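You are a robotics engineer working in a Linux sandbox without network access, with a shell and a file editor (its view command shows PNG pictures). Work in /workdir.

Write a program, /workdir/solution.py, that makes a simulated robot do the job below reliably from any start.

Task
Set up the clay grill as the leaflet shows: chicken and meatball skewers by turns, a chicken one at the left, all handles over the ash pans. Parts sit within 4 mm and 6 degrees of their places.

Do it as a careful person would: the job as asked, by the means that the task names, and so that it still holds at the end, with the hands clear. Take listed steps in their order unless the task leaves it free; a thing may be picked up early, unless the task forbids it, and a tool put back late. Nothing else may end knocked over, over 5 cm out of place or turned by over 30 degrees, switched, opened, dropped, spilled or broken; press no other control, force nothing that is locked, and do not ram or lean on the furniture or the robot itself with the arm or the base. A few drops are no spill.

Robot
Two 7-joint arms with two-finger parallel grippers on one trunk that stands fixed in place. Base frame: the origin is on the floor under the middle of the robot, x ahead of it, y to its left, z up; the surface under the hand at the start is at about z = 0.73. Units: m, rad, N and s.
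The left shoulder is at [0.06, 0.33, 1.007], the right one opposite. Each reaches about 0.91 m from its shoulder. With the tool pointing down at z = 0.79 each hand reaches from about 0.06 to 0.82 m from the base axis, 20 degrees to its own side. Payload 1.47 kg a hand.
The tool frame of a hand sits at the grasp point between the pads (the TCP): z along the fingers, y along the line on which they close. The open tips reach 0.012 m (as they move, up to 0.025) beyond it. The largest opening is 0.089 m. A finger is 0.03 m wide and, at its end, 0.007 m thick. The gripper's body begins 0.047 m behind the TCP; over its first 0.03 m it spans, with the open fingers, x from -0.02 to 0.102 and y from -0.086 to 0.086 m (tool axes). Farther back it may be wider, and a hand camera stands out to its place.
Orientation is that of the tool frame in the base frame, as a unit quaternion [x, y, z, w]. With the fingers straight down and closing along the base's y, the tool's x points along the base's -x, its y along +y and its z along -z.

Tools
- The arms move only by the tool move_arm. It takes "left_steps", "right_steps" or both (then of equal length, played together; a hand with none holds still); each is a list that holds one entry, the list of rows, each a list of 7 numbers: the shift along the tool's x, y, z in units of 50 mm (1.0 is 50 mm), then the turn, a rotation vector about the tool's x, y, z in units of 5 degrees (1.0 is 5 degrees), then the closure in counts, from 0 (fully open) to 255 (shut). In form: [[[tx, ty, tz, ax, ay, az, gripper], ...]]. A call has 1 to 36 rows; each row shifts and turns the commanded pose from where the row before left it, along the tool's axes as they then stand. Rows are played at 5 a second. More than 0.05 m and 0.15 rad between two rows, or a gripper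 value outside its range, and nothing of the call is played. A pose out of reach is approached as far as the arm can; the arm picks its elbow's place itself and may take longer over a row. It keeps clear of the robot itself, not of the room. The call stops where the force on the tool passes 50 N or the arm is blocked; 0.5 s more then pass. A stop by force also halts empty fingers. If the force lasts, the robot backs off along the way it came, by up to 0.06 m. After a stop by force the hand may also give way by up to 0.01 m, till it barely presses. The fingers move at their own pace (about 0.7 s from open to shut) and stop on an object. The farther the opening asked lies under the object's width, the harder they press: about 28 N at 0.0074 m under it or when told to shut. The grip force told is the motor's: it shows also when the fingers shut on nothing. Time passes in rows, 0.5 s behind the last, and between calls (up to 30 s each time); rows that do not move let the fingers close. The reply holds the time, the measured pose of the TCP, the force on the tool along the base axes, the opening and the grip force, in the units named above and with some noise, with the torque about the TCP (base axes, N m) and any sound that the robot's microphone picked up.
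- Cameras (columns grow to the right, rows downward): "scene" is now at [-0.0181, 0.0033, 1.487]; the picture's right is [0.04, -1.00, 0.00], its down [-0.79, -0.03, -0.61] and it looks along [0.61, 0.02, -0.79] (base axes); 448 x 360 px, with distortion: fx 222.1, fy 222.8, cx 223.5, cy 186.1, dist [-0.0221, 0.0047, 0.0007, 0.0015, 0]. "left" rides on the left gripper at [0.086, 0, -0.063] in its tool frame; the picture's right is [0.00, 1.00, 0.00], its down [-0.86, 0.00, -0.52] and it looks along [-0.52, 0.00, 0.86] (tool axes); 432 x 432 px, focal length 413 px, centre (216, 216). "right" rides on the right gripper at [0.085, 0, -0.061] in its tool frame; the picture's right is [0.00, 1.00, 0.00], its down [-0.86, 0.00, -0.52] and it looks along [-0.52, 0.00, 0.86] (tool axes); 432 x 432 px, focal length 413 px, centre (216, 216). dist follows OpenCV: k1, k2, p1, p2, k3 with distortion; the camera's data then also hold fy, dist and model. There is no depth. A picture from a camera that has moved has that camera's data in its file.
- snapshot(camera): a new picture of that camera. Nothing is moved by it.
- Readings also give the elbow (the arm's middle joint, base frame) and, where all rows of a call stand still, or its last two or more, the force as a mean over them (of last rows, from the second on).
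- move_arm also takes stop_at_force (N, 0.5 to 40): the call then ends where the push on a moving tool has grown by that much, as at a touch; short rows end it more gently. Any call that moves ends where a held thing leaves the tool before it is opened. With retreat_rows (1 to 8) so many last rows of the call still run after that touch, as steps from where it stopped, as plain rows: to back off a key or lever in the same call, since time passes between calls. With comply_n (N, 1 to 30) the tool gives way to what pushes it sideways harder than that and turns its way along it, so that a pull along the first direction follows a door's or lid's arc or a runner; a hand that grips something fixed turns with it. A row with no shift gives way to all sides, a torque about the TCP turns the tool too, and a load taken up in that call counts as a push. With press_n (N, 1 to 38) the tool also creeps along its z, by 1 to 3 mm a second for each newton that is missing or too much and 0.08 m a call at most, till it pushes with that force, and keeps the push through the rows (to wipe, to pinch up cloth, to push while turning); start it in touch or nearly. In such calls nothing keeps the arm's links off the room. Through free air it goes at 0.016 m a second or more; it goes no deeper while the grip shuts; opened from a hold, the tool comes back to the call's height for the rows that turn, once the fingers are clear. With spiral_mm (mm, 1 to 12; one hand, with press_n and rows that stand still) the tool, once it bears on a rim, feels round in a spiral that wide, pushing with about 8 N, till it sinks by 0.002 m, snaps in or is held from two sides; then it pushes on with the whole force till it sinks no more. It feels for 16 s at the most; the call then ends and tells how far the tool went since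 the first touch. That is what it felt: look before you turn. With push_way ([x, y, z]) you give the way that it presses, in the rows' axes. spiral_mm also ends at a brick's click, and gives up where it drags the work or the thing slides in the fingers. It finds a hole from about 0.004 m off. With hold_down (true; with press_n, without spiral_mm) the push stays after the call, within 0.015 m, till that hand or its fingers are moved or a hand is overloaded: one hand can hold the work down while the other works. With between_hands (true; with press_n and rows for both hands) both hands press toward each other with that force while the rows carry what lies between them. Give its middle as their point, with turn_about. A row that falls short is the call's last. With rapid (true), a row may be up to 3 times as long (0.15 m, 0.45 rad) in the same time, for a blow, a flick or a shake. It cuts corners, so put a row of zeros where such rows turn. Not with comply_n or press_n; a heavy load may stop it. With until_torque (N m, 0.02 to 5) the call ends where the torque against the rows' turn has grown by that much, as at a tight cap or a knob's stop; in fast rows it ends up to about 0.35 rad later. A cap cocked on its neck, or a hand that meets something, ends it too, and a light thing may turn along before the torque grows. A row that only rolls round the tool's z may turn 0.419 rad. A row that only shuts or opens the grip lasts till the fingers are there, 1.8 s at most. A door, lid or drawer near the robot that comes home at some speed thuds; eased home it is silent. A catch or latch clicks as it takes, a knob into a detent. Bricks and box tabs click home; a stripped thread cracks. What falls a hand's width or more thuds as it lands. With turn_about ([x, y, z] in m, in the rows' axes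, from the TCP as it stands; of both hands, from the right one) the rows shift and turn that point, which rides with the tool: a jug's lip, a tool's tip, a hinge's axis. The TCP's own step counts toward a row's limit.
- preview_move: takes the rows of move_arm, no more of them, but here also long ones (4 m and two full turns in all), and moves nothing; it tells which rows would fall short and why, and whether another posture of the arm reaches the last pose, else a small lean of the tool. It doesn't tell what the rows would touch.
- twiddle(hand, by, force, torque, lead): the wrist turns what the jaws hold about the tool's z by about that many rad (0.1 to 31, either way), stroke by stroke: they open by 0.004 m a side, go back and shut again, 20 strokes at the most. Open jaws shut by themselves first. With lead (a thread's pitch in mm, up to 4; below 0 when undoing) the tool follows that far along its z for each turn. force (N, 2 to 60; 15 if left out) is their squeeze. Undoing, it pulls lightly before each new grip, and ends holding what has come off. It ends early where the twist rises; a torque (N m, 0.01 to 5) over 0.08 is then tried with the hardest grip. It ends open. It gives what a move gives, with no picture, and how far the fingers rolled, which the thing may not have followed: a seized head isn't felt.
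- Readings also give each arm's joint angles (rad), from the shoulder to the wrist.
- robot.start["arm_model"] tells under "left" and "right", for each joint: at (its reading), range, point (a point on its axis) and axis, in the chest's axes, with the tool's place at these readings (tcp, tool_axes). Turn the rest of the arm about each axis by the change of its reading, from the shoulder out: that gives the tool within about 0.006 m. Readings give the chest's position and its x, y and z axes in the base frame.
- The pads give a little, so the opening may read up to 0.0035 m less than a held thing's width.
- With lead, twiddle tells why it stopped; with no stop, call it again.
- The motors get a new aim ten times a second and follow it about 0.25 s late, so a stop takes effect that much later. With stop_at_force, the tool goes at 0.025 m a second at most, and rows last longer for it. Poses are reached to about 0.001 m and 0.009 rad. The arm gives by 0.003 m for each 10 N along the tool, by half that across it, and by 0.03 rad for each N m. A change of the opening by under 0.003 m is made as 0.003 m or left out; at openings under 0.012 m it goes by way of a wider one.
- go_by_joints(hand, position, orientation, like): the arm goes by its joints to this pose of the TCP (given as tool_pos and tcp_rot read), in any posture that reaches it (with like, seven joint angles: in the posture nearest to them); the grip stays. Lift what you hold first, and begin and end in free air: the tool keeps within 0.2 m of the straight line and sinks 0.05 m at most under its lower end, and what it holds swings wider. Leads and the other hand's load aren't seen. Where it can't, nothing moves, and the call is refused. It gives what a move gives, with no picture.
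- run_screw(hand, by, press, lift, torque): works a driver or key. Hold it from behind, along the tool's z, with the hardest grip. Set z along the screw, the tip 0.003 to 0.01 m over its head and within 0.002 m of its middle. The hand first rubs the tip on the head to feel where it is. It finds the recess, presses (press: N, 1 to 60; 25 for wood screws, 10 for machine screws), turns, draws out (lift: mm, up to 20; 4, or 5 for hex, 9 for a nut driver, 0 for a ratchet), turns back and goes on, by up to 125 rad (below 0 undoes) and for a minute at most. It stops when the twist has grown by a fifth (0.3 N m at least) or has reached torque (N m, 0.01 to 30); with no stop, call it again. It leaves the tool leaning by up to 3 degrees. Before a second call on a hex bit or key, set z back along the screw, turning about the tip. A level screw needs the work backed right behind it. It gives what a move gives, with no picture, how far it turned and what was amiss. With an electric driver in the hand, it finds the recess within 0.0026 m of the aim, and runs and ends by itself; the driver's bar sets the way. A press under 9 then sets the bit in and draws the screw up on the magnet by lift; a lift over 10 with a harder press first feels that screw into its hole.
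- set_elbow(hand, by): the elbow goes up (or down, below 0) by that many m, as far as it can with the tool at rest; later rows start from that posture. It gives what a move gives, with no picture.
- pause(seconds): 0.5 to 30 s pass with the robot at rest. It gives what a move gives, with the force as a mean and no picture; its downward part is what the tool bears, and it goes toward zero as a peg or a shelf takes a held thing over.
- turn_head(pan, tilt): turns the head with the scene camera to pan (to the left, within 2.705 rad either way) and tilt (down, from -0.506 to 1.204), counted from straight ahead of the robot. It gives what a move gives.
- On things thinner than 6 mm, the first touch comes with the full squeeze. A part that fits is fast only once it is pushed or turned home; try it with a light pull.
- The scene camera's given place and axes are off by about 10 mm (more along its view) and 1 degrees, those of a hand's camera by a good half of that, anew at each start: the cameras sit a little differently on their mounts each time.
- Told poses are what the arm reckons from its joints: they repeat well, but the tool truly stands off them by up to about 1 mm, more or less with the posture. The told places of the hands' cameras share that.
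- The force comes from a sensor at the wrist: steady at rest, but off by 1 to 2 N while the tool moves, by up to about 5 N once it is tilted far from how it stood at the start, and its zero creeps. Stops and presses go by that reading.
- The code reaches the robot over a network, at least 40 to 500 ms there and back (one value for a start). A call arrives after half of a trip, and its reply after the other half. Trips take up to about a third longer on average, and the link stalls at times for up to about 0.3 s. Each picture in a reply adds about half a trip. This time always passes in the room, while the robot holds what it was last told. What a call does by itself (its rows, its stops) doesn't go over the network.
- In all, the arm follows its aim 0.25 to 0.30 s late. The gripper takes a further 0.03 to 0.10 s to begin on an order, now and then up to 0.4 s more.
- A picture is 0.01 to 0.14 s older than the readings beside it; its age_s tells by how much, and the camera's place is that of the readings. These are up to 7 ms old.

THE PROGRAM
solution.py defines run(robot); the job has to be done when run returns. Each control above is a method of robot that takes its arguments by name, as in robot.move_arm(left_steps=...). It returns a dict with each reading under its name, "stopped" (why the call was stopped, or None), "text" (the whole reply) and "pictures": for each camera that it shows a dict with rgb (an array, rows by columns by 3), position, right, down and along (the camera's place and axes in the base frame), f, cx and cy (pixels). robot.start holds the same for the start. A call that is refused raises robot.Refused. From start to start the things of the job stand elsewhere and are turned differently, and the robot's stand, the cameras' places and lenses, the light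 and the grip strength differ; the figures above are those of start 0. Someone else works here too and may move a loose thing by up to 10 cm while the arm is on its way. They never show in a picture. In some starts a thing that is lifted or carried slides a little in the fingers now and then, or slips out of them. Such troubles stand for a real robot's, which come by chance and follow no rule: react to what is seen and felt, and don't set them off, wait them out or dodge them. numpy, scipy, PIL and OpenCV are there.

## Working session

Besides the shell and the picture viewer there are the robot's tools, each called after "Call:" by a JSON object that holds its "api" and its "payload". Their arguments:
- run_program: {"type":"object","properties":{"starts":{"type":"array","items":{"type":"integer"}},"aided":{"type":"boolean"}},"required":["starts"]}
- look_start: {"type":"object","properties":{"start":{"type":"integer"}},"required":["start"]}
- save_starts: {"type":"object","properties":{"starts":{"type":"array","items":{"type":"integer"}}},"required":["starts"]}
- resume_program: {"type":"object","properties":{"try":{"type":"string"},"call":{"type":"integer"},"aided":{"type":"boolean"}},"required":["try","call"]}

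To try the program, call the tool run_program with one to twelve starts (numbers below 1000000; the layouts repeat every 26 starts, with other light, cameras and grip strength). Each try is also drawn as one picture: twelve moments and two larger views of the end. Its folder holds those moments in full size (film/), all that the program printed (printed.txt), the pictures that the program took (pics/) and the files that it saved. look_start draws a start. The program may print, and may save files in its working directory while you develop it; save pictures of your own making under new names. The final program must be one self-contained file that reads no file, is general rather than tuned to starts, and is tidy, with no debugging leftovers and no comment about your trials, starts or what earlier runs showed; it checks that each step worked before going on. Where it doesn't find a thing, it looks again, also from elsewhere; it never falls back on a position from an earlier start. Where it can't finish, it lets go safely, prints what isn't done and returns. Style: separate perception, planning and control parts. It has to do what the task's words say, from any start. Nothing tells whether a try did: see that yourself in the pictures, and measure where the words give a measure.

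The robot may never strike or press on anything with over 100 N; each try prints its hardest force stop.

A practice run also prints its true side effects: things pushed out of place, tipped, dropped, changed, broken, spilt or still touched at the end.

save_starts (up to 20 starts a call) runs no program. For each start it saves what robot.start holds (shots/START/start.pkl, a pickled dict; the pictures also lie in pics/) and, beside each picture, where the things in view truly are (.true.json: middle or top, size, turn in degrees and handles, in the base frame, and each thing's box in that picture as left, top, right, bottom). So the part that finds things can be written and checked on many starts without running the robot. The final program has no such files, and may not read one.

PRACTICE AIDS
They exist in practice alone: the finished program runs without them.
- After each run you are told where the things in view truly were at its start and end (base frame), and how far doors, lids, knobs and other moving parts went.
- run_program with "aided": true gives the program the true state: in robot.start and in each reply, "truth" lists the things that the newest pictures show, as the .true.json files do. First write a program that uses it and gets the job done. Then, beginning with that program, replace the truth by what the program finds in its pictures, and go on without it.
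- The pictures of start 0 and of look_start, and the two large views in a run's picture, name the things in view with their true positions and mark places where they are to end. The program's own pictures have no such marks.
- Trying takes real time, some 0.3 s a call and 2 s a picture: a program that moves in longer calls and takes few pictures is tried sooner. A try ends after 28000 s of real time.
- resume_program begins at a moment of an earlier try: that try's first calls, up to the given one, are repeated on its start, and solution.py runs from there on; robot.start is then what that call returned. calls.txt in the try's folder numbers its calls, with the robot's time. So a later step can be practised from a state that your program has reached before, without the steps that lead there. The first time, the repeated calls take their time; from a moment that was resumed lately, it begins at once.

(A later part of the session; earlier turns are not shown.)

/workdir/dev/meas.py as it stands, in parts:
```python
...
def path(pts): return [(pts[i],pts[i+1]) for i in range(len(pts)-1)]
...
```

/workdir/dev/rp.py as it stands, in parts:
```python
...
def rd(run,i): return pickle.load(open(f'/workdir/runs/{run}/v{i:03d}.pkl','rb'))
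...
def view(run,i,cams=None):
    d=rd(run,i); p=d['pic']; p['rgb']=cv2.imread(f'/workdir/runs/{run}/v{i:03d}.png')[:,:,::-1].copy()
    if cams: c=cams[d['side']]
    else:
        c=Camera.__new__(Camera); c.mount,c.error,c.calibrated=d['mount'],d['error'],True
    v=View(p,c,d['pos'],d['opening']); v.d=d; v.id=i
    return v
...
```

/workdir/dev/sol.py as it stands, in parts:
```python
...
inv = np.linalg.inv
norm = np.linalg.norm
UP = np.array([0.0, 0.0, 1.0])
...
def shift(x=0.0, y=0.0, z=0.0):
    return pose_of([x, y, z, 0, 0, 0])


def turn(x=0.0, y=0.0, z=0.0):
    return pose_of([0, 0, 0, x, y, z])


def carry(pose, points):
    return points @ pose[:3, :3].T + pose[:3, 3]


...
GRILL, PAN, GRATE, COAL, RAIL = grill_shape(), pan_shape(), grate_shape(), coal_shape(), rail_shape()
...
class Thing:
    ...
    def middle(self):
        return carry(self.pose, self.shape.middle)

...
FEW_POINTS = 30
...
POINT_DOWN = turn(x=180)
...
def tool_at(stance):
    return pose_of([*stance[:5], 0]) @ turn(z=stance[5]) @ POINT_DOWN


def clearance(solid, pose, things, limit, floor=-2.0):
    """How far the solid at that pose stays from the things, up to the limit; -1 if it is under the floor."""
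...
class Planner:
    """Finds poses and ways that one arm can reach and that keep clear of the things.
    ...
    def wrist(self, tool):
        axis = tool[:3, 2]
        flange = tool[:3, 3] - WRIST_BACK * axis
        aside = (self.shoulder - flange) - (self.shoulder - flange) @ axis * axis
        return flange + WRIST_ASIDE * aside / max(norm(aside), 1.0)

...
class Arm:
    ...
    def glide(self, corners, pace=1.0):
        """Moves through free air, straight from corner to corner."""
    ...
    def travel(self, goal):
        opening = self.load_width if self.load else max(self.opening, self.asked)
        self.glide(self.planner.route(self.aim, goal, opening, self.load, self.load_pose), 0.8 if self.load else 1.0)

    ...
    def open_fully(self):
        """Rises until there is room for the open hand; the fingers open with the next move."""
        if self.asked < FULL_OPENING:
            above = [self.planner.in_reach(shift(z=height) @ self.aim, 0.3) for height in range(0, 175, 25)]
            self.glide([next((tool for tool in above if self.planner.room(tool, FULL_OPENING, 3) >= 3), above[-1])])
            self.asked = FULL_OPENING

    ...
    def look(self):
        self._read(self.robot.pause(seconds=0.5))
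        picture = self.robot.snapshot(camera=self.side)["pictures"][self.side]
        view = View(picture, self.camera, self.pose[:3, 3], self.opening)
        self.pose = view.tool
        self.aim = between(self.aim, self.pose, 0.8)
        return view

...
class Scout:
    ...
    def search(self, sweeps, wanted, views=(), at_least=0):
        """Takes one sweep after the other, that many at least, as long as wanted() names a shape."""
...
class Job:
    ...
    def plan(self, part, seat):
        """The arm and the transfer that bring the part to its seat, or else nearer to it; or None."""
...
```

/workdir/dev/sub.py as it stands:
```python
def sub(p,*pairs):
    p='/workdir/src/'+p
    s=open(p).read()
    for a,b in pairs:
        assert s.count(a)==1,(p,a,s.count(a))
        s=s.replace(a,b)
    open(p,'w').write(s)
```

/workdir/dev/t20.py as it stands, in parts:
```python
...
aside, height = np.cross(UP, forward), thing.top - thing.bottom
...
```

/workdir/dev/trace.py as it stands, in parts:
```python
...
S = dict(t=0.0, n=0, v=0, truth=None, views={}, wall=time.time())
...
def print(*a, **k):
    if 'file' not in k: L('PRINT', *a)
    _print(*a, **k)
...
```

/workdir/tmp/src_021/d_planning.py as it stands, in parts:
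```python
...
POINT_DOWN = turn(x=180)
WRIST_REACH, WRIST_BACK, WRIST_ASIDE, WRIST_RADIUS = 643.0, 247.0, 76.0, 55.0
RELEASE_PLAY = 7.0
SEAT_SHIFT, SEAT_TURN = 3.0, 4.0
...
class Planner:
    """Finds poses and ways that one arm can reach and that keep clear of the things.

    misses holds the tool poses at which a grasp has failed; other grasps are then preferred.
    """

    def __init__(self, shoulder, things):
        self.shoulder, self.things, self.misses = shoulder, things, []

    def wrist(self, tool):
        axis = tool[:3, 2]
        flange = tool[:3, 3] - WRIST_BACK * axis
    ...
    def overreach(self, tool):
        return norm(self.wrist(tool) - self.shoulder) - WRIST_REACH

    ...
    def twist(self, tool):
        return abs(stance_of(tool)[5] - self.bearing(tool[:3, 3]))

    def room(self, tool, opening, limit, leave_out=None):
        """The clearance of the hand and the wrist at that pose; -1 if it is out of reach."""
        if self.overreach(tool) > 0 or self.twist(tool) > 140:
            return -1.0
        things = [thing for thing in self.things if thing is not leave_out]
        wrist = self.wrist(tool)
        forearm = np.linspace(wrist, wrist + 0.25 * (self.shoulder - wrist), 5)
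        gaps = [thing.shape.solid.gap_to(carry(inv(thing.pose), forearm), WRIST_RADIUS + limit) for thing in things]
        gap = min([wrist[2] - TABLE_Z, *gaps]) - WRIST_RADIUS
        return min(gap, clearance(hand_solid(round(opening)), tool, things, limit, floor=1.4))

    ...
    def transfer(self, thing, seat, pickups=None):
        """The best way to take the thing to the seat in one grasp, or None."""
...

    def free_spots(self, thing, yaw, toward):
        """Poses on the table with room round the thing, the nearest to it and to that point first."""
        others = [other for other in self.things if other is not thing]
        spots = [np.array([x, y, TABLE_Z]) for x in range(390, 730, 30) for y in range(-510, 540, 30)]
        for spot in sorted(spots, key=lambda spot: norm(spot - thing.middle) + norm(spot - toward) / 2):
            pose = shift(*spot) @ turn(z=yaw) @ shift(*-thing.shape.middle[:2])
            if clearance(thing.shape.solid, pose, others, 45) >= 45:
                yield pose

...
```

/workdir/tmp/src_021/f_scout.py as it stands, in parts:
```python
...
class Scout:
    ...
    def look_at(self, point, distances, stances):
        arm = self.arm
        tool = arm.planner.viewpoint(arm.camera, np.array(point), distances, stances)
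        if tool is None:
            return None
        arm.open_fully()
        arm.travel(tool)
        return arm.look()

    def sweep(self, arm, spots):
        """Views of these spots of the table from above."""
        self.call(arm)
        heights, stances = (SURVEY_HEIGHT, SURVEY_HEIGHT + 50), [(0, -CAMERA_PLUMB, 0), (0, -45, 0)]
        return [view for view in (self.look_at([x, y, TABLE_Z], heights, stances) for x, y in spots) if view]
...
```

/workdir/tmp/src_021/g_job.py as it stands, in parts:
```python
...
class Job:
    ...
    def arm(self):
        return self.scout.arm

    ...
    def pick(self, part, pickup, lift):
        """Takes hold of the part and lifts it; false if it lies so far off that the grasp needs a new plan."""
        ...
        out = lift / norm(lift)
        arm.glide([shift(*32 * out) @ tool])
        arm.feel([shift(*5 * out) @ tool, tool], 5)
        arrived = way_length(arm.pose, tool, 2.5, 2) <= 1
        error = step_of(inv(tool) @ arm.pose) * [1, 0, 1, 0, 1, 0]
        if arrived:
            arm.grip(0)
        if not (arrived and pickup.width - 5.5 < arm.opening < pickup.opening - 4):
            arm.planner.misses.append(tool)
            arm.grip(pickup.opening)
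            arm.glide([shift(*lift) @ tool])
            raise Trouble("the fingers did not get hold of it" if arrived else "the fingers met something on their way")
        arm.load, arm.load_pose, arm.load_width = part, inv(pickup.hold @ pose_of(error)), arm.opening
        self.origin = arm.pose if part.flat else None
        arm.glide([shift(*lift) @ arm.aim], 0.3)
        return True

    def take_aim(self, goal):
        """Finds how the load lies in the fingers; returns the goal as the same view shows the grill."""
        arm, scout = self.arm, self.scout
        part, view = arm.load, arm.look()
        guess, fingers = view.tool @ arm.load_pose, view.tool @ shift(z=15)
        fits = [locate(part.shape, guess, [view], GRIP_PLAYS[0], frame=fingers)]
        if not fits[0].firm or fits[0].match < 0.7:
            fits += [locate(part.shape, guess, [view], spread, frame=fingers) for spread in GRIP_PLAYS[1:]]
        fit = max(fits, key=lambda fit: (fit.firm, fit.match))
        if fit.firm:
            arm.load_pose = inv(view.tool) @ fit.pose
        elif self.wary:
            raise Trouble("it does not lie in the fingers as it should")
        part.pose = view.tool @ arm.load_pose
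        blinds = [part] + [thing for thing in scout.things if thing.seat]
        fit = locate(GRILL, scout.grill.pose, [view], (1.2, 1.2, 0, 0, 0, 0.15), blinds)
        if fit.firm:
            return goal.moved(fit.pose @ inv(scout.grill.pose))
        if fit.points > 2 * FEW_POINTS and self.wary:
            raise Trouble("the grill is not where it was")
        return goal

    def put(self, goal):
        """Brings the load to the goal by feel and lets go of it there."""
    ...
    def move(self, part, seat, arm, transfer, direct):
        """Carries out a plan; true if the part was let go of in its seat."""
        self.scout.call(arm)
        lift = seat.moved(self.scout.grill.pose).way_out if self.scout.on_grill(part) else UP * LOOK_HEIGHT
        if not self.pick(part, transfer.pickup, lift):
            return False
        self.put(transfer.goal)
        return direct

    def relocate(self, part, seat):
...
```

View /tmp/m1.png

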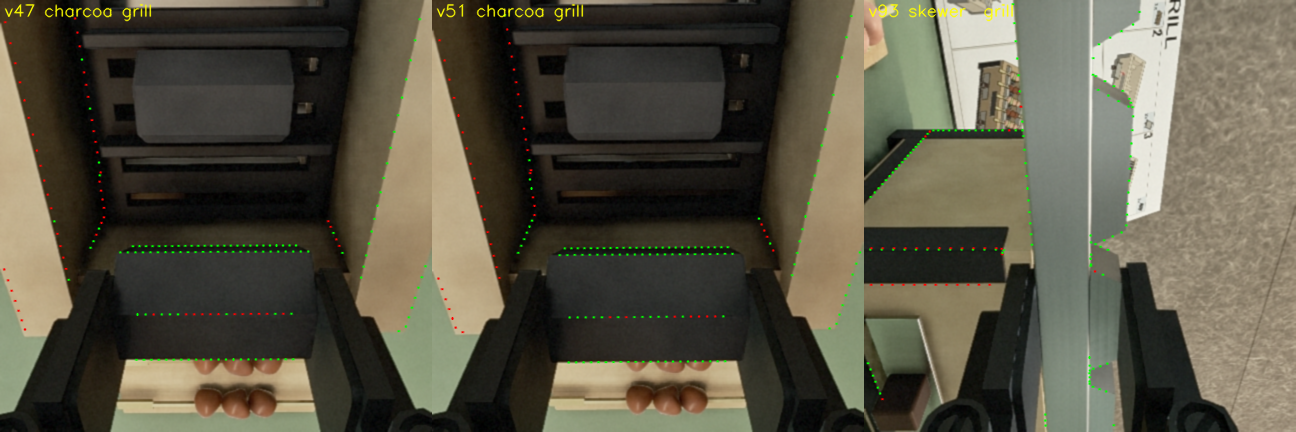

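```bash
cd /workdir/dev; python3 - <<'E'
from rp import *
import re
R=[]
for f in sorted(glob.glob('../runs/01[4-9]_*/log.txt')+glob.glob('../runs/02*/log.txt')):
    for l in open(f):
        m=re.search(r'view (\d+) (\w) \[(.*?)\].* J (.*)',l)
        if m:
            s=np.array(m[3].split(),float); J=np.array(m[4].split(),float)
            pl=Planner(np.array([60,330 if m[2]=='l' else -330,1007.]),[])
            R.append((norm(pl.wrist(tool_at(s))-pl.shoulder),J[3],J[1],f[8:20],m[1],m[2],s.round()))
R.sort(key=lambda r:r[0])
for r in R[:14]: print(round(r[0]),*r[1:])
d=np.array([r[0] for r in R]); print(np.percentile(d,[0.5,1,2,5,10]).round())
pl=Planner(np.array([60,-330,1007.]),[]); print(norm(pl.wrist(tool_at([287,-246,1021,17,-48,0]))-pl.shoulder), norm(pl.wrist(shift(380,-420,1040)@POINT_DOWN)-pl.shoulder))
for lo in (100,130,160,190,220): print(lo,[round(np.percentile([r[1] for r in R if lo<r[0]<lo+30] or [0],q),2) for q in (0,50,100)])
E
grep -h "out of reach" ../runs/021*/log.txt | sed 's/.*can: //' | sort | uniq -c | sort -rn | head -5; grep -c "out of reach" ../runs/021*/log.txt | grep -v ":0"
```

```text
107 3.16 -1.94 016_start56/ 21 l [ 330.  232. 1016.  -18.  -50.   -0.]
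108 3.16 -1.58 017_start60/ 33 r [ 345. -212. 1004.   18.  -50.    0.]
108 3.16 -1.68 017_start62/ 21 l [ 348.  229. 1007.  -18.  -50.    0.]
110 3.16 -1.59 018_start87/ 57 r [ 346. -216. 1008.   18.  -50.    0.]
113 3.16 -2.03 016_start57/ 258 l [ 270.  257. 1011.   -4.  -50.    0.]
114 3.09 -2.02 016_start57/ 333 l [ 270.  258. 1012.   -4.  -50.    0.]
115 3.16 -1.72 016_start57/ 348 r [ 268. -165. 1016.   18.  -50.    0.]
115 3.13 -2.01 016_start57/ 317 l [ 271.  257. 1012.   -4.  -50.   -0.]
117 3.16 -1.7 016_start57/ 238 r [ 268. -164. 1016.   18.  -50.   -0.]
119 3.16 -1.67 016_start56/ 184 l [ 260.  158. 1016.  -18.  -50.    0.]
120 3.16 -1.66 016_start56/ 152 l [ 261.  157. 1017.  -18.  -50.   -0.]
122 3.15 -1.66 016_start56/ 216 l [ 261.  158. 1018.  -18.  -50.    0.]
123 3.16 -1.52 016_start57/ 147 l [ 269.  142. 1011.  -18.  -50.   -0.]
127 3.15 -1.46 017_start61/ 21 l [ 307.  161. 1021.  -18.  -50.   -0.]
[161. 220. 247. 296. 312.]
110.76065366908125 379.6694072198499
100 [np.float64(3.09), np.float64(3.16), np.float64(3.16)]
130 [np.float64(2.96), np.float64(3.07), np.float64(3.16)]
160 [np.float64(2.76), np.float64(2.98), np.float64(3.01)]
190 [np.float64(2.68), np.float64(2.89), np.float64(2.93)]
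220 [np.float64(2.35), np.float64(2.77), np.float64(2.86)]
      8 row 6 (row 6: joint 2, 4 at its end (1 is at the shoulder); short by 0.016 m and 0.052 rad)
      1 row 6 (row 6: joint 2, 4 at its end (1 is at the shoulder); short by 0.017 m and 0.07 rad)
      1 row 6 (row 6: joint 2, 4 at its end (1 is at the shoulder); short by 0.017 m and 0.052 rad)
      1 row 5 (row 5: joint 4 at its end (1 is at the shoulder); short by 0.019 m and 0.07 rad)
      1 row 5 (row 5: joint 4 at its end (1 is at the shoulder); short by 0.017 m and 0.07 rad)
../runs/021_start114/log.txt:12
```

```bash
cd /workdir/dev; cat > /tmp/e3.py <<'E'
import sys; sys.path.insert(0,'/workdir/dev')
from sub import sub
sub('d_planning.py',
("WRIST_REACH, WRIST_BACK, WRIST_ASIDE, WRIST_RADIUS = 643.0, 247.0, 76.0, 55.0\n",
 "WRIST_NEAREST, WRIST_REACH = 185.0, 643.0\nWRIST_BACK, WRIST_ASIDE, WRIST_RADIUS = 247.0, 76.0, 55.0\n"),
("""        if self.overreach(tool) > 0 or self.twist(tool) > 140:
            return -1.0
        things = [thing for thing in self.things if thing is not leave_out]
        wrist = self.wrist(tool)
""",
"""        wrist = self.wrist(tool)
        if not WRIST_NEAREST < norm(wrist - self.shoulder) <= WRIST_REACH or self.twist(tool) > 140:
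            return -1.0
        things = [thing for thing in self.things if thing is not leave_out]
"""),
("misses holds the tool poses at which a grasp has failed;","misses holds the tool poses of grasps that led to trouble;"))
sub('f_scout.py',
("""        arm.open_fully()
        arm.travel(tool)
        return arm.look()
""",
"""        try:
            arm.open_fully()
            arm.travel(tool)
        except Trouble as trouble:
            print(f"One view is left out: {trouble}")
            return None
        return arm.look()
"""))
sub('g_job.py',
("            arm.planner.misses.append(tool)\n",""),
("""        if fit.points > 2 * FEW_POINTS and self.wary:""","""        if fit.points > 2 * FEW_POINTS and min(fit.match, fit.weakest) < 0.35 and self.wary:"""),
("""        if not self.pick(part, transfer.pickup, lift):
            return False
        self.put(transfer.goal)
        return direct
""",
"""        tool = part.pose @ transfer.pickup.approach
        try:
            if not self.pick(part, transfer.pickup, lift):
                return False
            self.put(transfer.goal)
        except Trouble:
            arm.planner.misses.append(tool)
            raise
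        return direct
"""))
E
python3 /tmp/e3.py; python3 build.py; for s in 104 105 108 109 110 111 112 113 116; do python3 ls.py 021_start$s | grep '==\|!!' | grep -v "^#.*meatball.*set up\.$" | cut -c1-620; done
```

```text
== 021_start104
#165 coal 3 | l s c2.9 w33 v35:76 T[0.5 0.3 6.4] | l d c2.9 w51.5 v36:38w.36(1.3 8.1 0 0 0 0.4) !!it is not where it was G:87 FOUND [charcoal stick, [720.1, 484.0, 730, 0, 0, -2.2]] dropped [charcoal stick] | l d c3.0 w51.5 v39:94 v40:80(1.1 0 5.2 0 -3.3 0) G:93 f[-0.1 -0.2 1.8] G:85 v41:96
== 021_start105
#90 right fire grate | r d c0.6 w45 v23:77 v24:79 G:83 f[1.4 0.4 4.6] v25:83(-0.9 0 2.4 0 -0.3 0) G:77w.45 !!the grill is not where it was T[-0.1 -0.1 3.6] G:92 FOUND [fire grate, [807.2, -373.7, 730, 0, 0, 22.4]] dropped [fire grate] | r d c0.6 w45 v28:74 v29:78(-0.9 -0.1 2.0 0.2 0.2 -0.1) G:84 f[0.6 0.3 2.0] G:87 v30:82
#134 left fire grate | l d c0 w45 v31:82 STOP in row 6 (left  held thing left th !!it slipped out of the fingers G:86 FOUND [fire grate, [767.7, 505.8, 730, 0, 0, 22.6]] dropped [fire grate] | l d c0 w45 v34:80 v35:75 G:83 f[0.6 -0.4 1.4] G:83 v36:90
== 021_start108
#89 right fire grate | r d c0.5 w45 v23:83 T[0.3 0.3 3.2] !!the fingers met something on their way G:90 FOUND [fire grate, [767.2, -383.9, 730, 0, 0, 2.8]] dropped [fire grate] | r d c0.1 w45 v26:81(-2.2 -0.6 0 0 0 0.1) v27:76 G:91 f[0.7 0.4 1.4] G:86 v28:91(1.8 0.4 0 0 0 0.1)
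== 021_start109
#206 coal 4 | r d c3.3 w51.5 v40:300(-0.1 7.4 0 0 0 0.6) !!it is not where it was G:85 FOUND [charcoal stick, [825.2, -224.7, 730, 0, 0, 21.1]] dropped [charcoal stick] | r s c1.6 w33 v43:88 | r d c3.3 w51.5 v44:97 v45:99 G:80 f[0.2 0.8 2.4] G:87 v46:93
== 021_start110
#228 coal 6 | r s c2.3 w33 v45:91 STOP in row 3 (right  held thing left t !!it slipped out of the fingers G:90 FOUND [charcoal stick, [720.1, -391.0, 730, 0, 0, 0.8]] dropped [charcoal stick] | r d c3.1 w51.5 v48:96 v49:85 G:87 f[0 -0.5 1.6] G:90 v50:97
== 021_start111
#106 left fire grate | l d c0.1 w45 v26:200w0(-3.6 4.4 0 0 0 -2.2) !!it is not where it was G:88 FOUND [fire grate, [831.1, 516.3, 730, 0, 0, 3.0]] dropped [fire grate] | l d c1.2 w45 v29:74 v30:78 G:75 f[0.2 0.5 1.7] G:79 v31:84
== 021_start112
#89 right fire grate | r d c0.1 w45 v23:79 !!the fingers did not get hold of it G:91 FOUND [fire grate, [695.2, -382.3, 730, 0, 0, 8.5]] dropped [fire grate] | r d c0.1 w45 v26:82 v27:71 G:98 G:85 v28:85
== 021_start113
#90 right fire grate | r d c0.4 w45 v23:84 STOP in row 6 (right  held thing left t !!it slipped out of the fingers G:90 FOUND [fire grate, [810.8, -385.5, 730, 0, 0, -6.3]] dropped [fire grate] | r d c0.4 w45 v26:84 T[0.7 -0.2 8.5] !!the fingers met something on their way G:89 HUNT fire grate [28, 29, 30] 3s [802.5, -441.0, 740.7], yaw -6 up, [0, 0, 10], bottom 730.3 FOUND [fire grate, [802.5, -441.0, 730.7, 0.2, -0.2, -5.5]] dropped [fire grate] | r d c0.4 w45 v39:79 v40:82 G:88 G:85 v41:87(1.6 1.5 0 0 0 0.1)
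== 021_start116
#180 coal 4 | r d c3.0 w51.5 v38:99 STOP in row 6 (right  held thing left t !!it slipped out of the fingers G:92 FOUND [charcoal stick, [748.7, -289.5, 730, 0, 0, 26.7]] dropped [charcoal stick] | r d c3.0 w51.5 v41:100 v42:85(1.9 0 -1.6 0 -1.6 0) G:75 T[0.4 0.6 4.4] v43:74(0.2 0.1 1.0 0 5.8 0) G:94 T[-0.1 0.9 3.8] v44:96(-1.5 -0.1 1.3 0 -3.2 0) G:65 T[0.5 -0.2 1.9] G:91 v45:95
```

```bash
cd /workdir/dev; cat x6.py; cat dr.py; grep -h "held thing left" ../runs/01[2348]*/log.txt ../runs/021*/log.txt | sed 's/F=.*STOP//; s/(.*//' | cut -c1-90; tail -1 ../runs/017_start6*/printed.txt
```

```text
# ---- practice-only fault injection: one drop at a random point of each carry
CUR = dict(seat=None, done=set(), armed=False)
RNG = np.random.default_rng(START + 7)
wrap(Job, 'install', before=lambda job, seat: CUR.update(seat=seat.name))
_travel = Arm.travel
def travel(self, goal):
    if self.load and CUR['seat'] not in CUR['done'] and RNG.random() < 0.8:
        corners = self.planner.route(self.aim, goal, self.load_width, self.load, self.load_pose)
        poses, last = [], self.aim
        for c in corners:
            n = way_length(last, c, 42 * .8, 6.5 * .8)
            if n > 0.35: poses += self.planner.line(last, c, eased(n)); last = c
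        if poses:
            CUR['done'].add(CUR['seat'])
            k = int(len(poses) * RNG.uniform(0.25, 0.97)); poses = poses[:k + 3][-999:]
            shut, opn = 255.0, float(255 * (1 - (self.load_width + 14) / FULL_OPENING))
            rows = []
            for i, p in enumerate(poses):
                rows.append([*map(float, step_of(inv(self.aim) @ p) / [50, 50, 50, 5, 5, 5]), shut if i < k else opn]); self.aim = p
            for i in range(0, len(rows), 36):
                r = self.robot.move_arm(**{f'{self.side}_steps': [rows[i:i + 36]]}); self._read(r)
            self.aim = self.pose
            self.load.pose, self.load = self.pose @ self.load_pose, None
            self.asked = self.load_width + 14
            raise Trouble(f'dropped on purpose {k}/{len(poses)}')
    _travel(self, goal)
Arm.travel = travel
MOST_TRIES = 9
_install = Job.install
def install(self, seat):
    try: return _install(self, seat)
    except GiveUp as e:
        print('SKIP', seat.name, e)
        if self.arm.load: self.clear_hands()
        for t in self.scout.things:
            if t.shape is seat.shape and not t.seat and self.scout.on_grill(t): t.seat = seat
        PARTS[[p[0] for p in PARTS].index(seat.shape)][1] = self.scout.count(seat.shape)
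        return None
Job.install = install
PARTS = [list(p) for p in PARTS]
Scout.find_things.__globals__['FIXTURES'] = list(FIXTURES)
_dist = Job.disturbed
Job.disturbed = lambda self, shape, views: _dist(self, shape, views) if views else []
import sys,re
# one line per install of a traced run: drops and what followed
for run in sys.argv[1:]:
    print('==',run); line=''
    def out():
        if 'drop' in line or 'slip' in line or '!' in line:
            parts=line.split(' ; '); o=[]
            for p in parts:
                if o and o[-1][0]==re.sub(r'\d+','',p) and p[0]=='!': o[-1][2]+=1
                else: o.append([re.sub(r'\d+','',p),p,1])
            print(' '.join(p+(f'x{n}' if n>1 else '') for _,p,n in o)[:int(__import__('os').environ.get('W',330))])
    for l in open(f'/workdir/runs/{run}/log.txt'):
        t=l.split(']',1)[-1].strip()
        if t.startswith('INSTALL'): out(); line=re.sub(r' wall.*','',t[8:]).replace('charcoal stick','coal').replace(' skewer in notch','')+':'
        elif t.startswith('HUNT'):
            m=re.search(r'\[(\d+).*?\] \d+s (.*)',t); n=[float(x) for x in re.findall(r'-?\d+\.?\d*',m[2])]
            line+=f' ; H{m[1]}'+(f'({n[0]:.0f},{n[1]:.0f},{n[2]:.0f} y{n[3]:.0f} u{n[4]:.0f},{n[5]:.0f},{n[6]:.0f})' if n else '-')
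        elif t.startswith('FOUND') and 'H' not in line.split(' ; ')[-1] and line.count(';'): line+=' ; F'
        elif t.startswith('PRINT'):
            s=t[6:].split(': ')[-1]
            s='drop' if 'on purpose' in s else 'slip' if 'slipped' in s else '!SKIP '+s[-22:] if 'SKIP' in t else '!shove'+('-' if 'None' in s else '+') if 'shove' in s else '!'+s[-16:].replace(' ','_')
            line+=' ; '+s
    out()
[138  296.3]     mv l n=6  p=[841.2 282.0 806.1]  in row 6 
[149  316.2]     mv l n=11  p=[774.2 390.0 800.2]  in row 6 
[225  467.5]     mv l n=5  p=[692.3 480.8 895.7]  in row 5 
[ 60  111.0]     mv l n=6  p=[506.0 478.4 806.3]  in row 6 
[185  355.2]     mv r n=6  p=[742.8 -233.6 812.2]  in row 6 
[ 96  200.5]     mv r n=6  p=[491.5 -416.6 805.1]  in row 6 
[269  497.6]     mv r n=4  p=[714.3 -390.5 790.4]  in row 4 
[203  371.2]     mv l n=27  p=[875.9 410.6 932.2]  in row 6 
[105  241.5]     mv r n=21  p=[719.0 -321.5 900.4]  in row 10 
[320  719.9]     mv l n=6  p=[395.2 88.9 808.4]  in row 5 
[303  571.1]     mv r n=20  p=[615.5 6.2 901.1]  in row 17 
[191  378.9]     mv r n=36  p=[751.6 -222.7 900.5]  in row 5 
[248  485.1]     mv r n=6  p=[720.6 -390.4 806.9]  in row 6 
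[177  339.7]     mv l n=6  p=[830.0 231.6 807.2]  in row 6 
[283  620.4]     mv l n=6  p=[464.4 -136.5 812.6]  in row 6 
[323  720.4]     mv l n=5  p=[531.5 161.5 910.8]  in row 5 
[350  774.0]     mv l n=5  p=[528.9 157.7 905.6]  in row 3 
[305  588.2]     mv r n=20  p=[610.5 5.8 900.9]  in row 17 
[144  265.8]     mv l n=21  p=[763.8 500.0 900.0]  in row 6 
[237  449.6]     mv r n=3  p=[715.5 -389.9 787.3]  in row 3 
[ 97  173.1]     mv r n=6  p=[808.1 -385.0 809.3]  in row 6 
[170  328.2]     mv l n=6  p=[765.4 191.3 807.3]  in row 6 
[340  654.3]     mv r n=5  p=[721.3 -389.9 900.9]  in row 5 
[452  859.3]     mv r n=20  p=[607.3 7.3 900.9]  in row 16 
[188  359.8]     mv r n=6  p=[748.6 -289.5 813.9]  in row 6 tail: option used in invalid context -- 1
```

```bash
cd /workdir; python3 - <<'E'
import glob,re,numpy as np
for f in sorted(glob.glob('runs/01[2348]_*/log.txt')+glob.glob('runs/021_*/log.txt')):
    L=open(f).read().split('\n'); cur=''; o=[]
    for k,l in enumerate(L):
        if 'INSTALL' in l: cur=l.split('INSTALL ')[1][:10]
        if 'rail' in cur and ' plan ' in l and 'direct' in l:
            n=[float(x) for x in re.findall(r'-?\d+\.\d+',l.split('s [',1)[1])]
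            p=np.array(n[:2]); t=np.array(n[7:9]); seg=L[k:k+14]
            slip=any('held thing left' in s for s in seg)
            fit=[s for s in seg if 'fit skewer rail' in s]
            sag=re.search(r'step=\[(.*?)\]',fit[1])[1].split()[4] if len(fit)>1 and not slip else ''
            o.append(f"{cur[:2]}{'r' if 'right' in l else 'l'} off{np.linalg.norm(p-t):.0f} lean{n[10]:.0f},{n[11]:.0f} {'SLIP' if slip else sag}")
    if o: print(f[5:17],' | '.join(o))
E
```

```text
012_start4/l rer off45 lean8,-1 0.2 | frr off0 lean-0,-0 0.1
012_start5/l rel off0 lean-0,0  | frl off0 lean-0,0 0.4
012_start6/l rel off0 lean0,0  | frl off0 lean-0,0 0.5
012_start7/l rel off0 lean-0,0  | frr off0 lean-0,-0 
012_start8/l rel off0 lean0,0  | frl off0 lean-0,0 0.4
012_start9/l rel off0 lean0,0 0.0 | rel off0 lean0,0 2.5
013_start26/ rel off0 lean0,0  | rel off0 lean0,0  | rel off0 lean-0,0 0.3 | frr off0 lean-0,-0  | frr off0 lean-0,-0 
013_start27/ rer off0 lean-0,-0  | rel off0 lean0,0  | rel off0 lean0,0 0.5 | frl off4 lean-1,-8  | frl off4 lean-1,-8  | frl off45 lean-3,-16  | frr off45 lean-3,-16  | frl off45 lean-3,-16  | frr off45 lean-3,-16  | frl off45 lean-3,-16  | frr off45 lean-3,-16  | frl off45 lean-3,-16  | frr off45 lean-3,-16  | frl off45 lean-3,-16 0.0 | frl off45 lean-3,-16  | frr off45 lean-3,-16  | frl off45 lean-3,-16 
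013_start29/ rel off0 lean-0,0  | rel off0 lean-0,0  | rel off0 lean-0,0 0.4 | frl off0 lean0,0  | frl off0 lean0,0  | frl off0 lean0,0 0.4
014_start30/ rer off46 lean8,-1 0.5 | frr off0 lean-0,-0 0.3
014_start31/ rel off0 lean-0,0 0.4 | frl off0 lean-0,0 0.4
014_start32/ rel off0 lean0,0  | frl off0 lean-0,0 SLIP | frl off0 lean-0,0 0.3
014_start33/ rel off0 lean-0,0  | frr off0 lean-0,-0 
014_start34/ rel off0 lean0,0  | frl off0 lean-0,0 0.4
014_start36/ rer off44 lean-0,-0 SLIP
014_start37/ rel off0 lean-0,0  | frl off0 lean-0,0 0.1
014_start38/ rer off44 lean0,-0 0.6 | frl off0 lean0,0 0.2
018_start78/ rel off0 lean0,0  | frr off0 lean-0,-0 
018_start79/ rel off0 lean0,0 0.5 | frl off4 lean-1,-8 0.3
018_start80/ rel off0 lean-0,0  | frl off0 lean-0,0 0.2
018_start82/ rer off45 lean8,-1 0.5 | frr off0 lean-0,-0 0.9
018_start83/ rel off0 lean-0,0 0.8 | frl off0 lean-0,0 0.9
018_start84/ rel off0 lean0,0  | frl off0 lean-0,0 0.3
018_start85/ rel off0 lean-0,0  | frr off0 lean-0,-0 
018_start86/ rel off0 lean0,0  | frl off0 lean-0,0 0.4
018_start87/ rel off0 lean0,0 SLIP | rel off0 lean0,-0 SLIP | rel off7 lean4,-9 1.2 | rel off6 lean3,-9  | rel off7 lean-3,-10 SLIP | rel off0 lean-0,-0  | frl off0 lean0,0 0.1
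018_start88/ rer off44 lean-0,-0 SLIP | rel off0 lean-0,-0  | frl off0 lean-0,0 1.0
018_start89/ rel off0 lean0,0  | frl off0 lean-0,0 0.5
021_start104 rel off0 lean0,0  | frr off0 lean-0,-0 
021_start105 rel off0 lean0,0 0.5 | frl off4 lean-1,-8 0.5
021_start106 rel off0 lean-0,0  | frl off0 lean-0,0 0.2
021_start107 rel off0 lean-0,0  | frl off0 lean0,0 0.3
021_start108 rer off45 lean8,-1 1.2 | frr off0 lean-0,-0 
021_start109 rel off0 lean-0,0 0.6 | frl off0 lean-0,0 0.3
021_start110 rel off0 lean0,0  | frl off0 lean-0,0 0.3
021_start111 rel off0 lean-0,0  | frr off0 lean-0,-0 
021_start112 rel off0 lean0,0  | frl off0 lean-0,0 0.2
021_start113 rel off0 lean0,0  | frl off0 lean0,0 0.4
021_start114 rer off44 lean-0,-0 SLIP
021_start116 rer off5 lean16,-8 -0.3 | frl off0 lean0,0 0.4
```

```bash
cd /workdir/dev; python3 rp.py 021_start114 3 1.0 85 86 89; grep -h "^\[45[01] " ../runs/021_start114/log.txt | cut -c1-150; python3 - <<'E'
from rp import *
for run,i in (('021_start114',86),):
    T=things(rd(run,i)['things'])
    r=[t for t in T if t.shape is RAIL and t.middle[1]<0][0]
    print([round(clearance(RAIL.solid,shift(z=z)@r.pose,[t for t in T if t is not r],10),1) for z in range(0,50,5)])
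E
```

```text
[450  853.2]     mv r n=1  p=[520.9 -138.2 767.6] F=[-0.2, -0.4, 0.8] M=[0.08, 0.03, 0.01] w=11.8/27.7 
[451  855.1]     mv r n=6  p=[520.7 -138.5 812.0] F=[-0.3, -0.2, -2.5] M=[-0.16, 0.03, 0.03] w=11.8/27.9 
[451  855.1]   PUT [674.9 51.5 835.1 0.0 0.0 -0.1]
[10, 10, np.float64(9.1), np.float64(4.1), np.float64(-0.6), np.float64(-0.6), np.float64(-0.6), np.float64(-0.6), np.float64(-0.6), np.float64(-0.6)]
```

View /tmp/m.png

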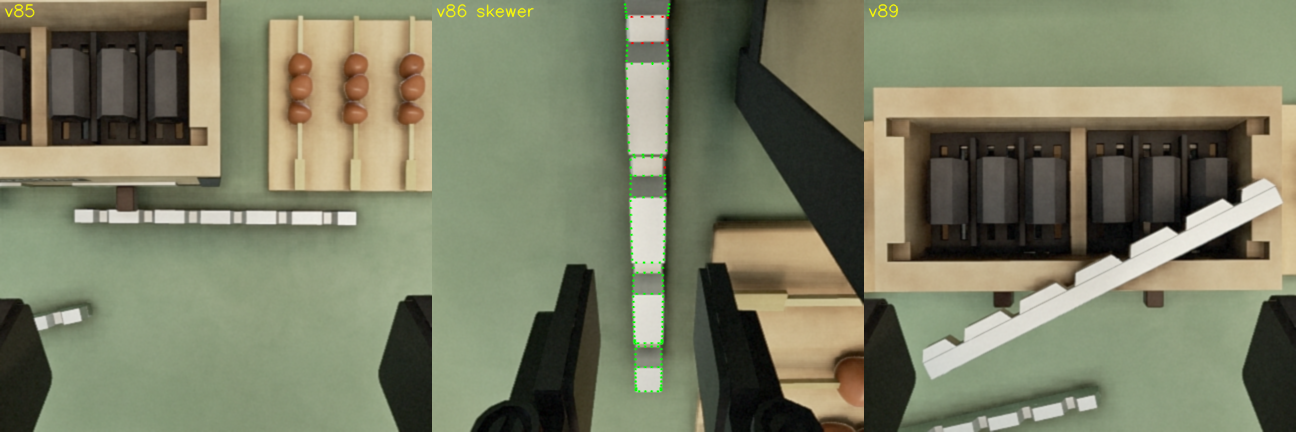

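```bash
cd /workdir/dev; cat > /tmp/e4.py <<'E'
import sys; sys.path.insert(0,'/workdir/dev')
from sub import sub
sub('d_planning.py',
("""    def free_spots(self""",
"""    def sidestep(self, thing, tool, width):
        \"\"\"The level shift, if any, that takes a held thing out from under others before it is lifted.\"\"\"
        others = [other for other in self.things if other is not thing and other.top > thing.bottom + 8]

        def merit(step):
            moves = [shift(*step + UP * height) for height in range(6, 50, 7)]
            if step.any() and min(self.room(move @ tool, width, 1, thing) for move in moves) < 1:
                return -np.inf
            return min(clearance(thing.shape.solid, move @ thing.pose, others, 6) for move in moves) - norm(step) / 6

        steps = [turn(z=thing.yaw + heading)[:3, 0] * length for length in (10, 22) for heading in (0, 90, 180, 270)]
        return max([np.zeros(3), *steps], key=merit)

    def free_spots(self"""))
sub('g_job.py',
("""        self.origin = arm.pose if part.flat else None
        arm.glide([shift(*lift) @ arm.aim], 0.3)
""",
"""        aside = np.zeros(3) if on_grill else arm.planner.sidestep(part, arm.pose, arm.load_width)
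        self.origin = shift(*aside) @ arm.pose if part.flat else None
        steps = [aside + 6 * UP, aside + lift] if aside.any() else [lift]
        arm.glide([shift(*step) @ arm.aim for step in steps], 0.3)
"""))
E
python3 /tmp/e4.py; python3 build.py; cat > t35.py <<'E'
# sidesteps at all traced picks
from rp import *
import re
from multiprocessing import Pool
def work(f):
    run,i=f.split('/')[-2],int(f[-7:-4]); d=rd(run,i)
    q=[x for x in d['fits'] if x['frame'] is None and x['spread'][0] in (4,2) and x['spread'][1]==x['spread'][0] and x['shape']!='grill']
    if not q or d['opening']>85: return None
    q=q[0]; T=things(d['things']); c=[t for t in T if t.shape.name==q['shape']]
    if not c: return None
    r=min(c,key=lambda t:norm(t.pose-q['guess'])); r.pose=q['pose']
    if carry(inv(T[0].pose),r.middle)[2]>30: return None
    v=view(run,i); tool=shift(z=-45)@v.tool
    pl=Planner(np.array([60,330 if d['side']=='left' else -330,1007.]),T)
    t=time.time(); s=pl.sidestep(r,tool,max(10,d['opening']-16))
    g=min(clearance(r.shape.solid,shift(z=z)@r.pose,[t for t in T if t is not r and t.top>r.bottom+8],10) for z in range(6,50,7))
    return run,i,q['shape'],s.round(),round(g,1),time.time()-t
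if __name__=='__main__':
    fs=sorted(glob.glob('/workdir/runs/018_start*/v*.pkl')+glob.glob('/workdir/runs/021_start*/v*.pkl'))
    with Pool(2) as p: R=[r for r in p.imap(work,fs,8) if r]
    print(len(R),max(r[5] for r in R))
    for r in R:
        if r[3].any() or r[4]<5: print(r[:5])
E
python3 t35.py
```

```text
492 0.07444286346435547
('018_start88', 56, 'skewer rail', array([-10.,   0.,   0.]), np.float64(-1.9))
('021_start114', 86, 'skewer rail', array([-10.,   0.,   0.]), np.float64(-0.5))
```

```bash
cd /workdir; python3 - <<'E'
import glob,re,numpy as np
from collections import Counter
N=Counter(); S=Counter(); per=[]
for f in sorted(glob.glob('runs/01[248]_*/log.txt')+glob.glob('runs/021_*/log.txt')):
    L=open(f).read().split('\n'); cur=None; k=0; sl=[]; plan=''
    for l in L:
        if ' plan ' in l and 'cost' in l: plan=l; w=re.search(r' w ([\d.]+)',l)[1]
        m=re.search(r'mv . n=1 .* w=([\d.]+)/([\d.]+)',l)
        if m and float(m[2])>15 and float(m[1])>5: N[w]+=1; k+=1; t0=float(l[5:11]); g=m[2]
        if 'held thing left' in l:
            S[w]+=1; n=[float(x) for x in re.findall(r'-?\d+\.\d+',plan.split('open',1)[1])]
            sl.append(f"#{k} w{w} lean{n[3]:.0f},{n[4]:.0f} +{float(l[5:11])-t0:.0f}s g{g}")
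    if sl: print(f[5:17],k,' | '.join(sl))
print({w:(S[w],N[w]) for w in N})
E
```

```text
012_start5/l 31 #6 w33 lean14,-26 +2s g28.2 | #7 w33 lean24,-32 +5s g27.7 | #14 w51.5 lean-10,-0 +4s g27.5
012_start6/l 27 #1 w16 lean8,-13 +2s g28.1
012_start9/l 18 #8 w51.5 lean-10,-3 +2s g28.0
014_start32/ 28 #3 w45 lean1,-10 +5s g28.2 | #21 w12 lean-0,0 +2s g28.1
014_start36/ 22 #22 w12 lean-0,-0 +6s g27.8
018_start79/ 28 #10 w51.5 lean20,-2 +6s g26.7 | #16 w51.5 lean0,-0 +2s g27.3
018_start86/ 31 #9 w33 lean10,-28 +2s g27.9
018_start87/ 29 #17 w12 lean0,0 +2s g28.3 | #19 w12 lean0,-0 +2s g27.4 | #20 w12 lean-3,-10 +1s g27.6
018_start88/ 32 #23 w12 lean-0,-0 +6s g28.0
021_start105 26 #6 w45 lean4,-9 +4s g27.6
021_start110 26 #15 w33 lean-1,-30 +8s g27.4
021_start113 26 #3 w45 lean-2,-18 +2s g27.8
021_start114 35 #10 w33 lean-6,0 +2s g27.7 | #27 w51.5 lean-0,-0 +4s g28.3 | #34 w12 lean-0,-0 +6s g27.7
021_start116 26 #9 w51.5 lean-0,0 +2s g26.4
{'16': (1, 77), '45': (3, 88), '51.5': (6, 465), '33': (5, 92), '12': (7, 76), '10': (0, 204), '22': (0, 4)}
```

```bash
cd /workdir; python3 dev/ls.py 018_start87 | grep 'rear rail' | cut -c1-1500; awk '/INSTALL rear rail/{p=1} p' runs/018_start87/log.txt | grep -v "fit \|felt\|view" | sed 's/M=\[[^]]*\]//; s/(left hand).*//; s/(right hand).*//' | cut -c1-215 | sed -n 18,62p
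```

```text
#269 rear rail G:91 FOUND [skewer rail, [463.6, -137.2, 730, 0, 0, -4.9]] dropped [skewer rail] | l d c1.8 w12 v54:97 STOP in row 6 (left  held thing left th !!it slipped out of the fingers G:93 HUNT skewer rail [56, 57, 58] 9s [439.9, -135.7, 736.1], yaw -5 up, [10, 0, 0.3], bottom 729.7 FOUND [skewer rail, [450.9, -136.6, 735.7, -3.6, -88.1, -3.7]] dropped [skewer rail] | r s c1.7 w22 v59:92 v60:98 G:78 | l d c2.0 w12 v61:97 STOP in row 5 (left  held thing left th !!it slipped out of the fingers G:92 v62:44w.19(3.1 -2.2 -5.8 -0.4 0 0) v62:52w.29(3.4 11.6 -5.4 -0.6 -4.0 0.3) v62:78(2.6 0.4 -6.5 -3.2 9.6 -0.5) CHECK rear rail seen [111.2 -127.1 32.2 -3.0 9.8 -0.5] | l d c2.0 w12 v63:57w.33(0.6 2.0 -2.9 1.8 -0.3 -0.1) | l d c2.0 w12 v64:69w.36 !!the fingers did not get hold of it G:91 v65:46w.19(3.1 -1.6 -5.3 -0.3 0 0.1) v65:48w.24(5.5 2.1 -1.0 -1.7 -1.8 0.9) v65:80(-0.4 2.1 -10.9 5.6 -1.4 0.1) CHECK rear rail seen [108.8 -123.9 18.2 4.7 9.2 -1.1] | l d c2.0 w12 v66:67w.47 STOP in row 3 (left  held thing left th !!it slipped out of the fingers G:87 v67:40w.19(2.1 -0.4 -8.2 0.2 0 0) v67:44w.18(5.4 -6.4 -1.5 -4.3 -3.5 2.5) v67:77w.15(-5.8 -6.4 -4.1 -9.5 3.5 -0.2) v67:47w.26(1.2 11.2 -9.6 1.9 -5.4 -1.1) CHECK rear rail UNSEEN [108.2 -122.5 34.0 4.0 8.2 -0.6] G:79 CHECK rear rail UNSEEN [108.2 -122.5 34.0 4.0 8.2 -0.6] HUNT skewer rail [69, 70, 71] 8s [547.0, 164.1, 850.7], yaw 8 up, [-10, 0, 0.4], bottom 844.3 FOUND [skewer rail, [536.1, 162.6, 850.3, -6.1, 87.7, 6.3]] dropped [s
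[288  633.0]     go_by_joints 
[289  635.9]     mv r n=9  p=[426.7 -133.7 1045.6] F=[0.2, -0.6, 0.4]  w=88.9/0.1 
[292  642.8]     mv r n=7  p=[345.9 -215.5 1008.4] F=[-0.3, -1.0, 1.5]  w=88.9/0.1 
[295  647.5]     mv r n=8  p=[345.1 -54.1 1006.9] F=[0.0, -0.3, -0.1]  w=88.9/0.1 
[297  648.9]   HUNT skewer rail [56, 57, 58] 9s (array([439.9, -135.7, 736.1]), 'yaw -5 up', array([10.0, -0.0, 0.3]), 'bottom 729.7')
[297  648.9]   FOUND [('skewer rail', array([450.9, -136.6, 735.7, -3.6, -88.1, -3.7]))] dropped ['skewer rail']
[297  648.9]   plan 0.6s [450.9 -136.6 735.7 -3.6 -88.1 -3.7] ('right', 'stage', 'cost 1.7 w 22 open 38', array([437.0, -179.6, 757.6, 0.1, 1.8, -94.7]), array([502.4, 202.0, 855.7, 13.4, -89.0, 98.5]))
[297  648.9]   PICK [437.0 -179.6 757.6 0.1 1.8 -94.7]
[298  665.7]     mv r n=19  p=[437.0 -179.2 802.3] F=[0.2, -0.1, -0.2]  w=38.0/0.0 
[301  669.0]     mv r n=1  p=[436.7 -178.4 790.0] F=[0.2, -0.3, -0.4]  w=38.0/0.0 
[302  671.5]     mv r n=8 stop5 p=[437.8 -178.3 757.3] F=[0.4, -0.1, -0.3]  w=38.0/0.1 
[303  673.1]     mv r n=1  p=[437.4 -178.3 757.5] F=[0.3, -0.2, -0.2]  w=22.0/27.8 
[304  675.2]     mv r n=6  p=[437.6 -177.6 802.6] F=[0.4, -0.3, -2.1]  w=22.0/28.2 
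[304  675.2]   PUT [530.2 161.7 844.7 -0.0 -0.0 -171.5]
[305  677.5]     mv r n=5  p=[437.3 -178.6 900.3] F=[0.4, -0.2, -2.0]  w=22.0/27.8 
[306  685.6]     mv r n=36  p=[434.5 129.9 900.8] F=[-0.1, -1.2, 0.2]  w=22.0/28.1 
[307  688.2]     mv r n=8  p=[433.6 190.9 900.4] F=[-0.7, -1.2, 0.3]  w=22.0/28.1 
[308  690.1]     mv r n=4  p=[433.8 191.4 866.1] F=[-0.4, -1.1, 0.3]  w=22.0/28.0 
[311  694.5]     mv r n=6  p=[502.8 200.7 865.8] F=[-0.8, -1.2, 0.3]  w=22.0/27.8 
[312  696.2]     mv r n=4 stop3 p=[503.7 200.9 855.7] F=[-0.6, -1.2, 1.1]  w=22.0/27.6 
[313  697.5]     mv r n=1  p=[503.7 200.9 856.0] F=[-0.6, -1.2, 2.1]  w=30.4/0.0 
[314  699.6]     mv r n=6  p=[442.7 191.9 863.8] F=[-0.4, -1.1, 2.0]  w=30.4/0.1 
[314  699.6]   plan 0.2s [531.4 160.9 845.1 0.5 0.2 -171.6] ('left', 'direct', 'cost 2.0 w 12 open 28', array([531.2, 160.8, 882.6, 0.1, -0.3, -81.6]), array([658.0, 51.4, 872.2, -0.0, 0.0, -81.5]))
[315  705.4]     mv r n=23  p=[380.2 -419.9 1040.5] F=[0.3, 0.1, -0.2]  w=88.5/0.0 
[316  707.3]     go_by_joints 
[316  707.3]   PICK [531.2 160.8 882.6 0.1 -0.3 -81.6]
[317  711.3]     mv l n=15  p=[531.3 160.6 910.1] F=[-0.1, -0.3, 0.4]  w=27.7/0.1 
[320  714.6]     mv l n=1  p=[532.4 161.9 914.4] F=[0.0, -0.4, 0.4]  w=27.7/0.0 
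[321  717.1]     mv l n=8 stop5 p=[530.9 161.6 882.4] F=[0.0, -0.2, 0.5]  w=27.7/0.0 
[322  718.5]     mv l n=1  p=[531.1 161.6 882.9] F=[0.4, -0.5, 0.7]  w=12.2/27.4 
[323  720.4]     mv l n=5  p=[531.5 161.5 910.8] F=[0.1, -0.4, 0.5]  w=0.0/22.6 STOP in row 5 
[323  720.4] PRINT rear rail: it slipped out of the fingers
[324  724.4]     mv l n=15  p=[379.7 421.0 1040.5] F=[0.0, -0.4, 0.4]  w=88.9/0.0 
[325  727.7]     mv l n=12  p=[488.4 26.3 1035.8] F=[0.0, -0.5, 0.7]  w=88.9/0.2 
[327  729.2]   CHECK rear rail seen [111.2 -127.1 32.2 -3.0 9.8 -0.5]
[327  729.2]   plan 0.2s [531.1 161.6 867.1 14.3 5.6 -171.3] ('left', 'direct', 'cost 2.0 w 12 open 28', array([525.0, 158.7, 904.0, 4.4, -9.3, -82.0]), array([658.1, 51.5, 872.2, -0.0, 0.0, -81.5]))
[327  729.2]   PICK [525.0 158.7 904.0 4.4 -9.3 -82.0]
[328  734.9]     mv l n=18  p=[524.4 158.6 932.2] F=[0.2, -0.3, 0.5]  w=27.7/0.0 
[330  736.3]   plan 0.2s [531.2 159.4 864.0 14.1 2.9 -171.6] ('left', 'direct', 'cost 2.0 w 12 open 28', array([525.2, 157.7, 901.0, 2.6, -9.2, -82.2]), array([658.1, 51.5, 872.2, -0.0, 0.0, -81.5]))
[330  736.3]   PICK [525.2 157.7 901.0 2.6 -9.2 -82.2]
[331  738.5]     mv l n=1  p=[525.4 158.5 929.4] F=[0.3, -0.3, 0.5]  w=27.7/0.1 
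[334  741.8]     mv l n=1  p=[525.3 158.7 932.5] F=[0.1, -0.1, 0.4]  w=27.7/0.1 
[335  744.3]     mv l n=8 stop5 p=[524.0 158.2 900.2] F=[-0.1, -0.2, 0.6]  w=27.7/0.1 
[336  745.8]     mv l n=1  p=[523.9 158.4 900.8] F=[0.1, -0.2, 0.4]  w=0.0/22.8 
[337  747.4]     mv l n=1  p=[523.9 158.4 900.8] F=[0.2, -0.2, 0.4]  w=28.1/0.0 
```

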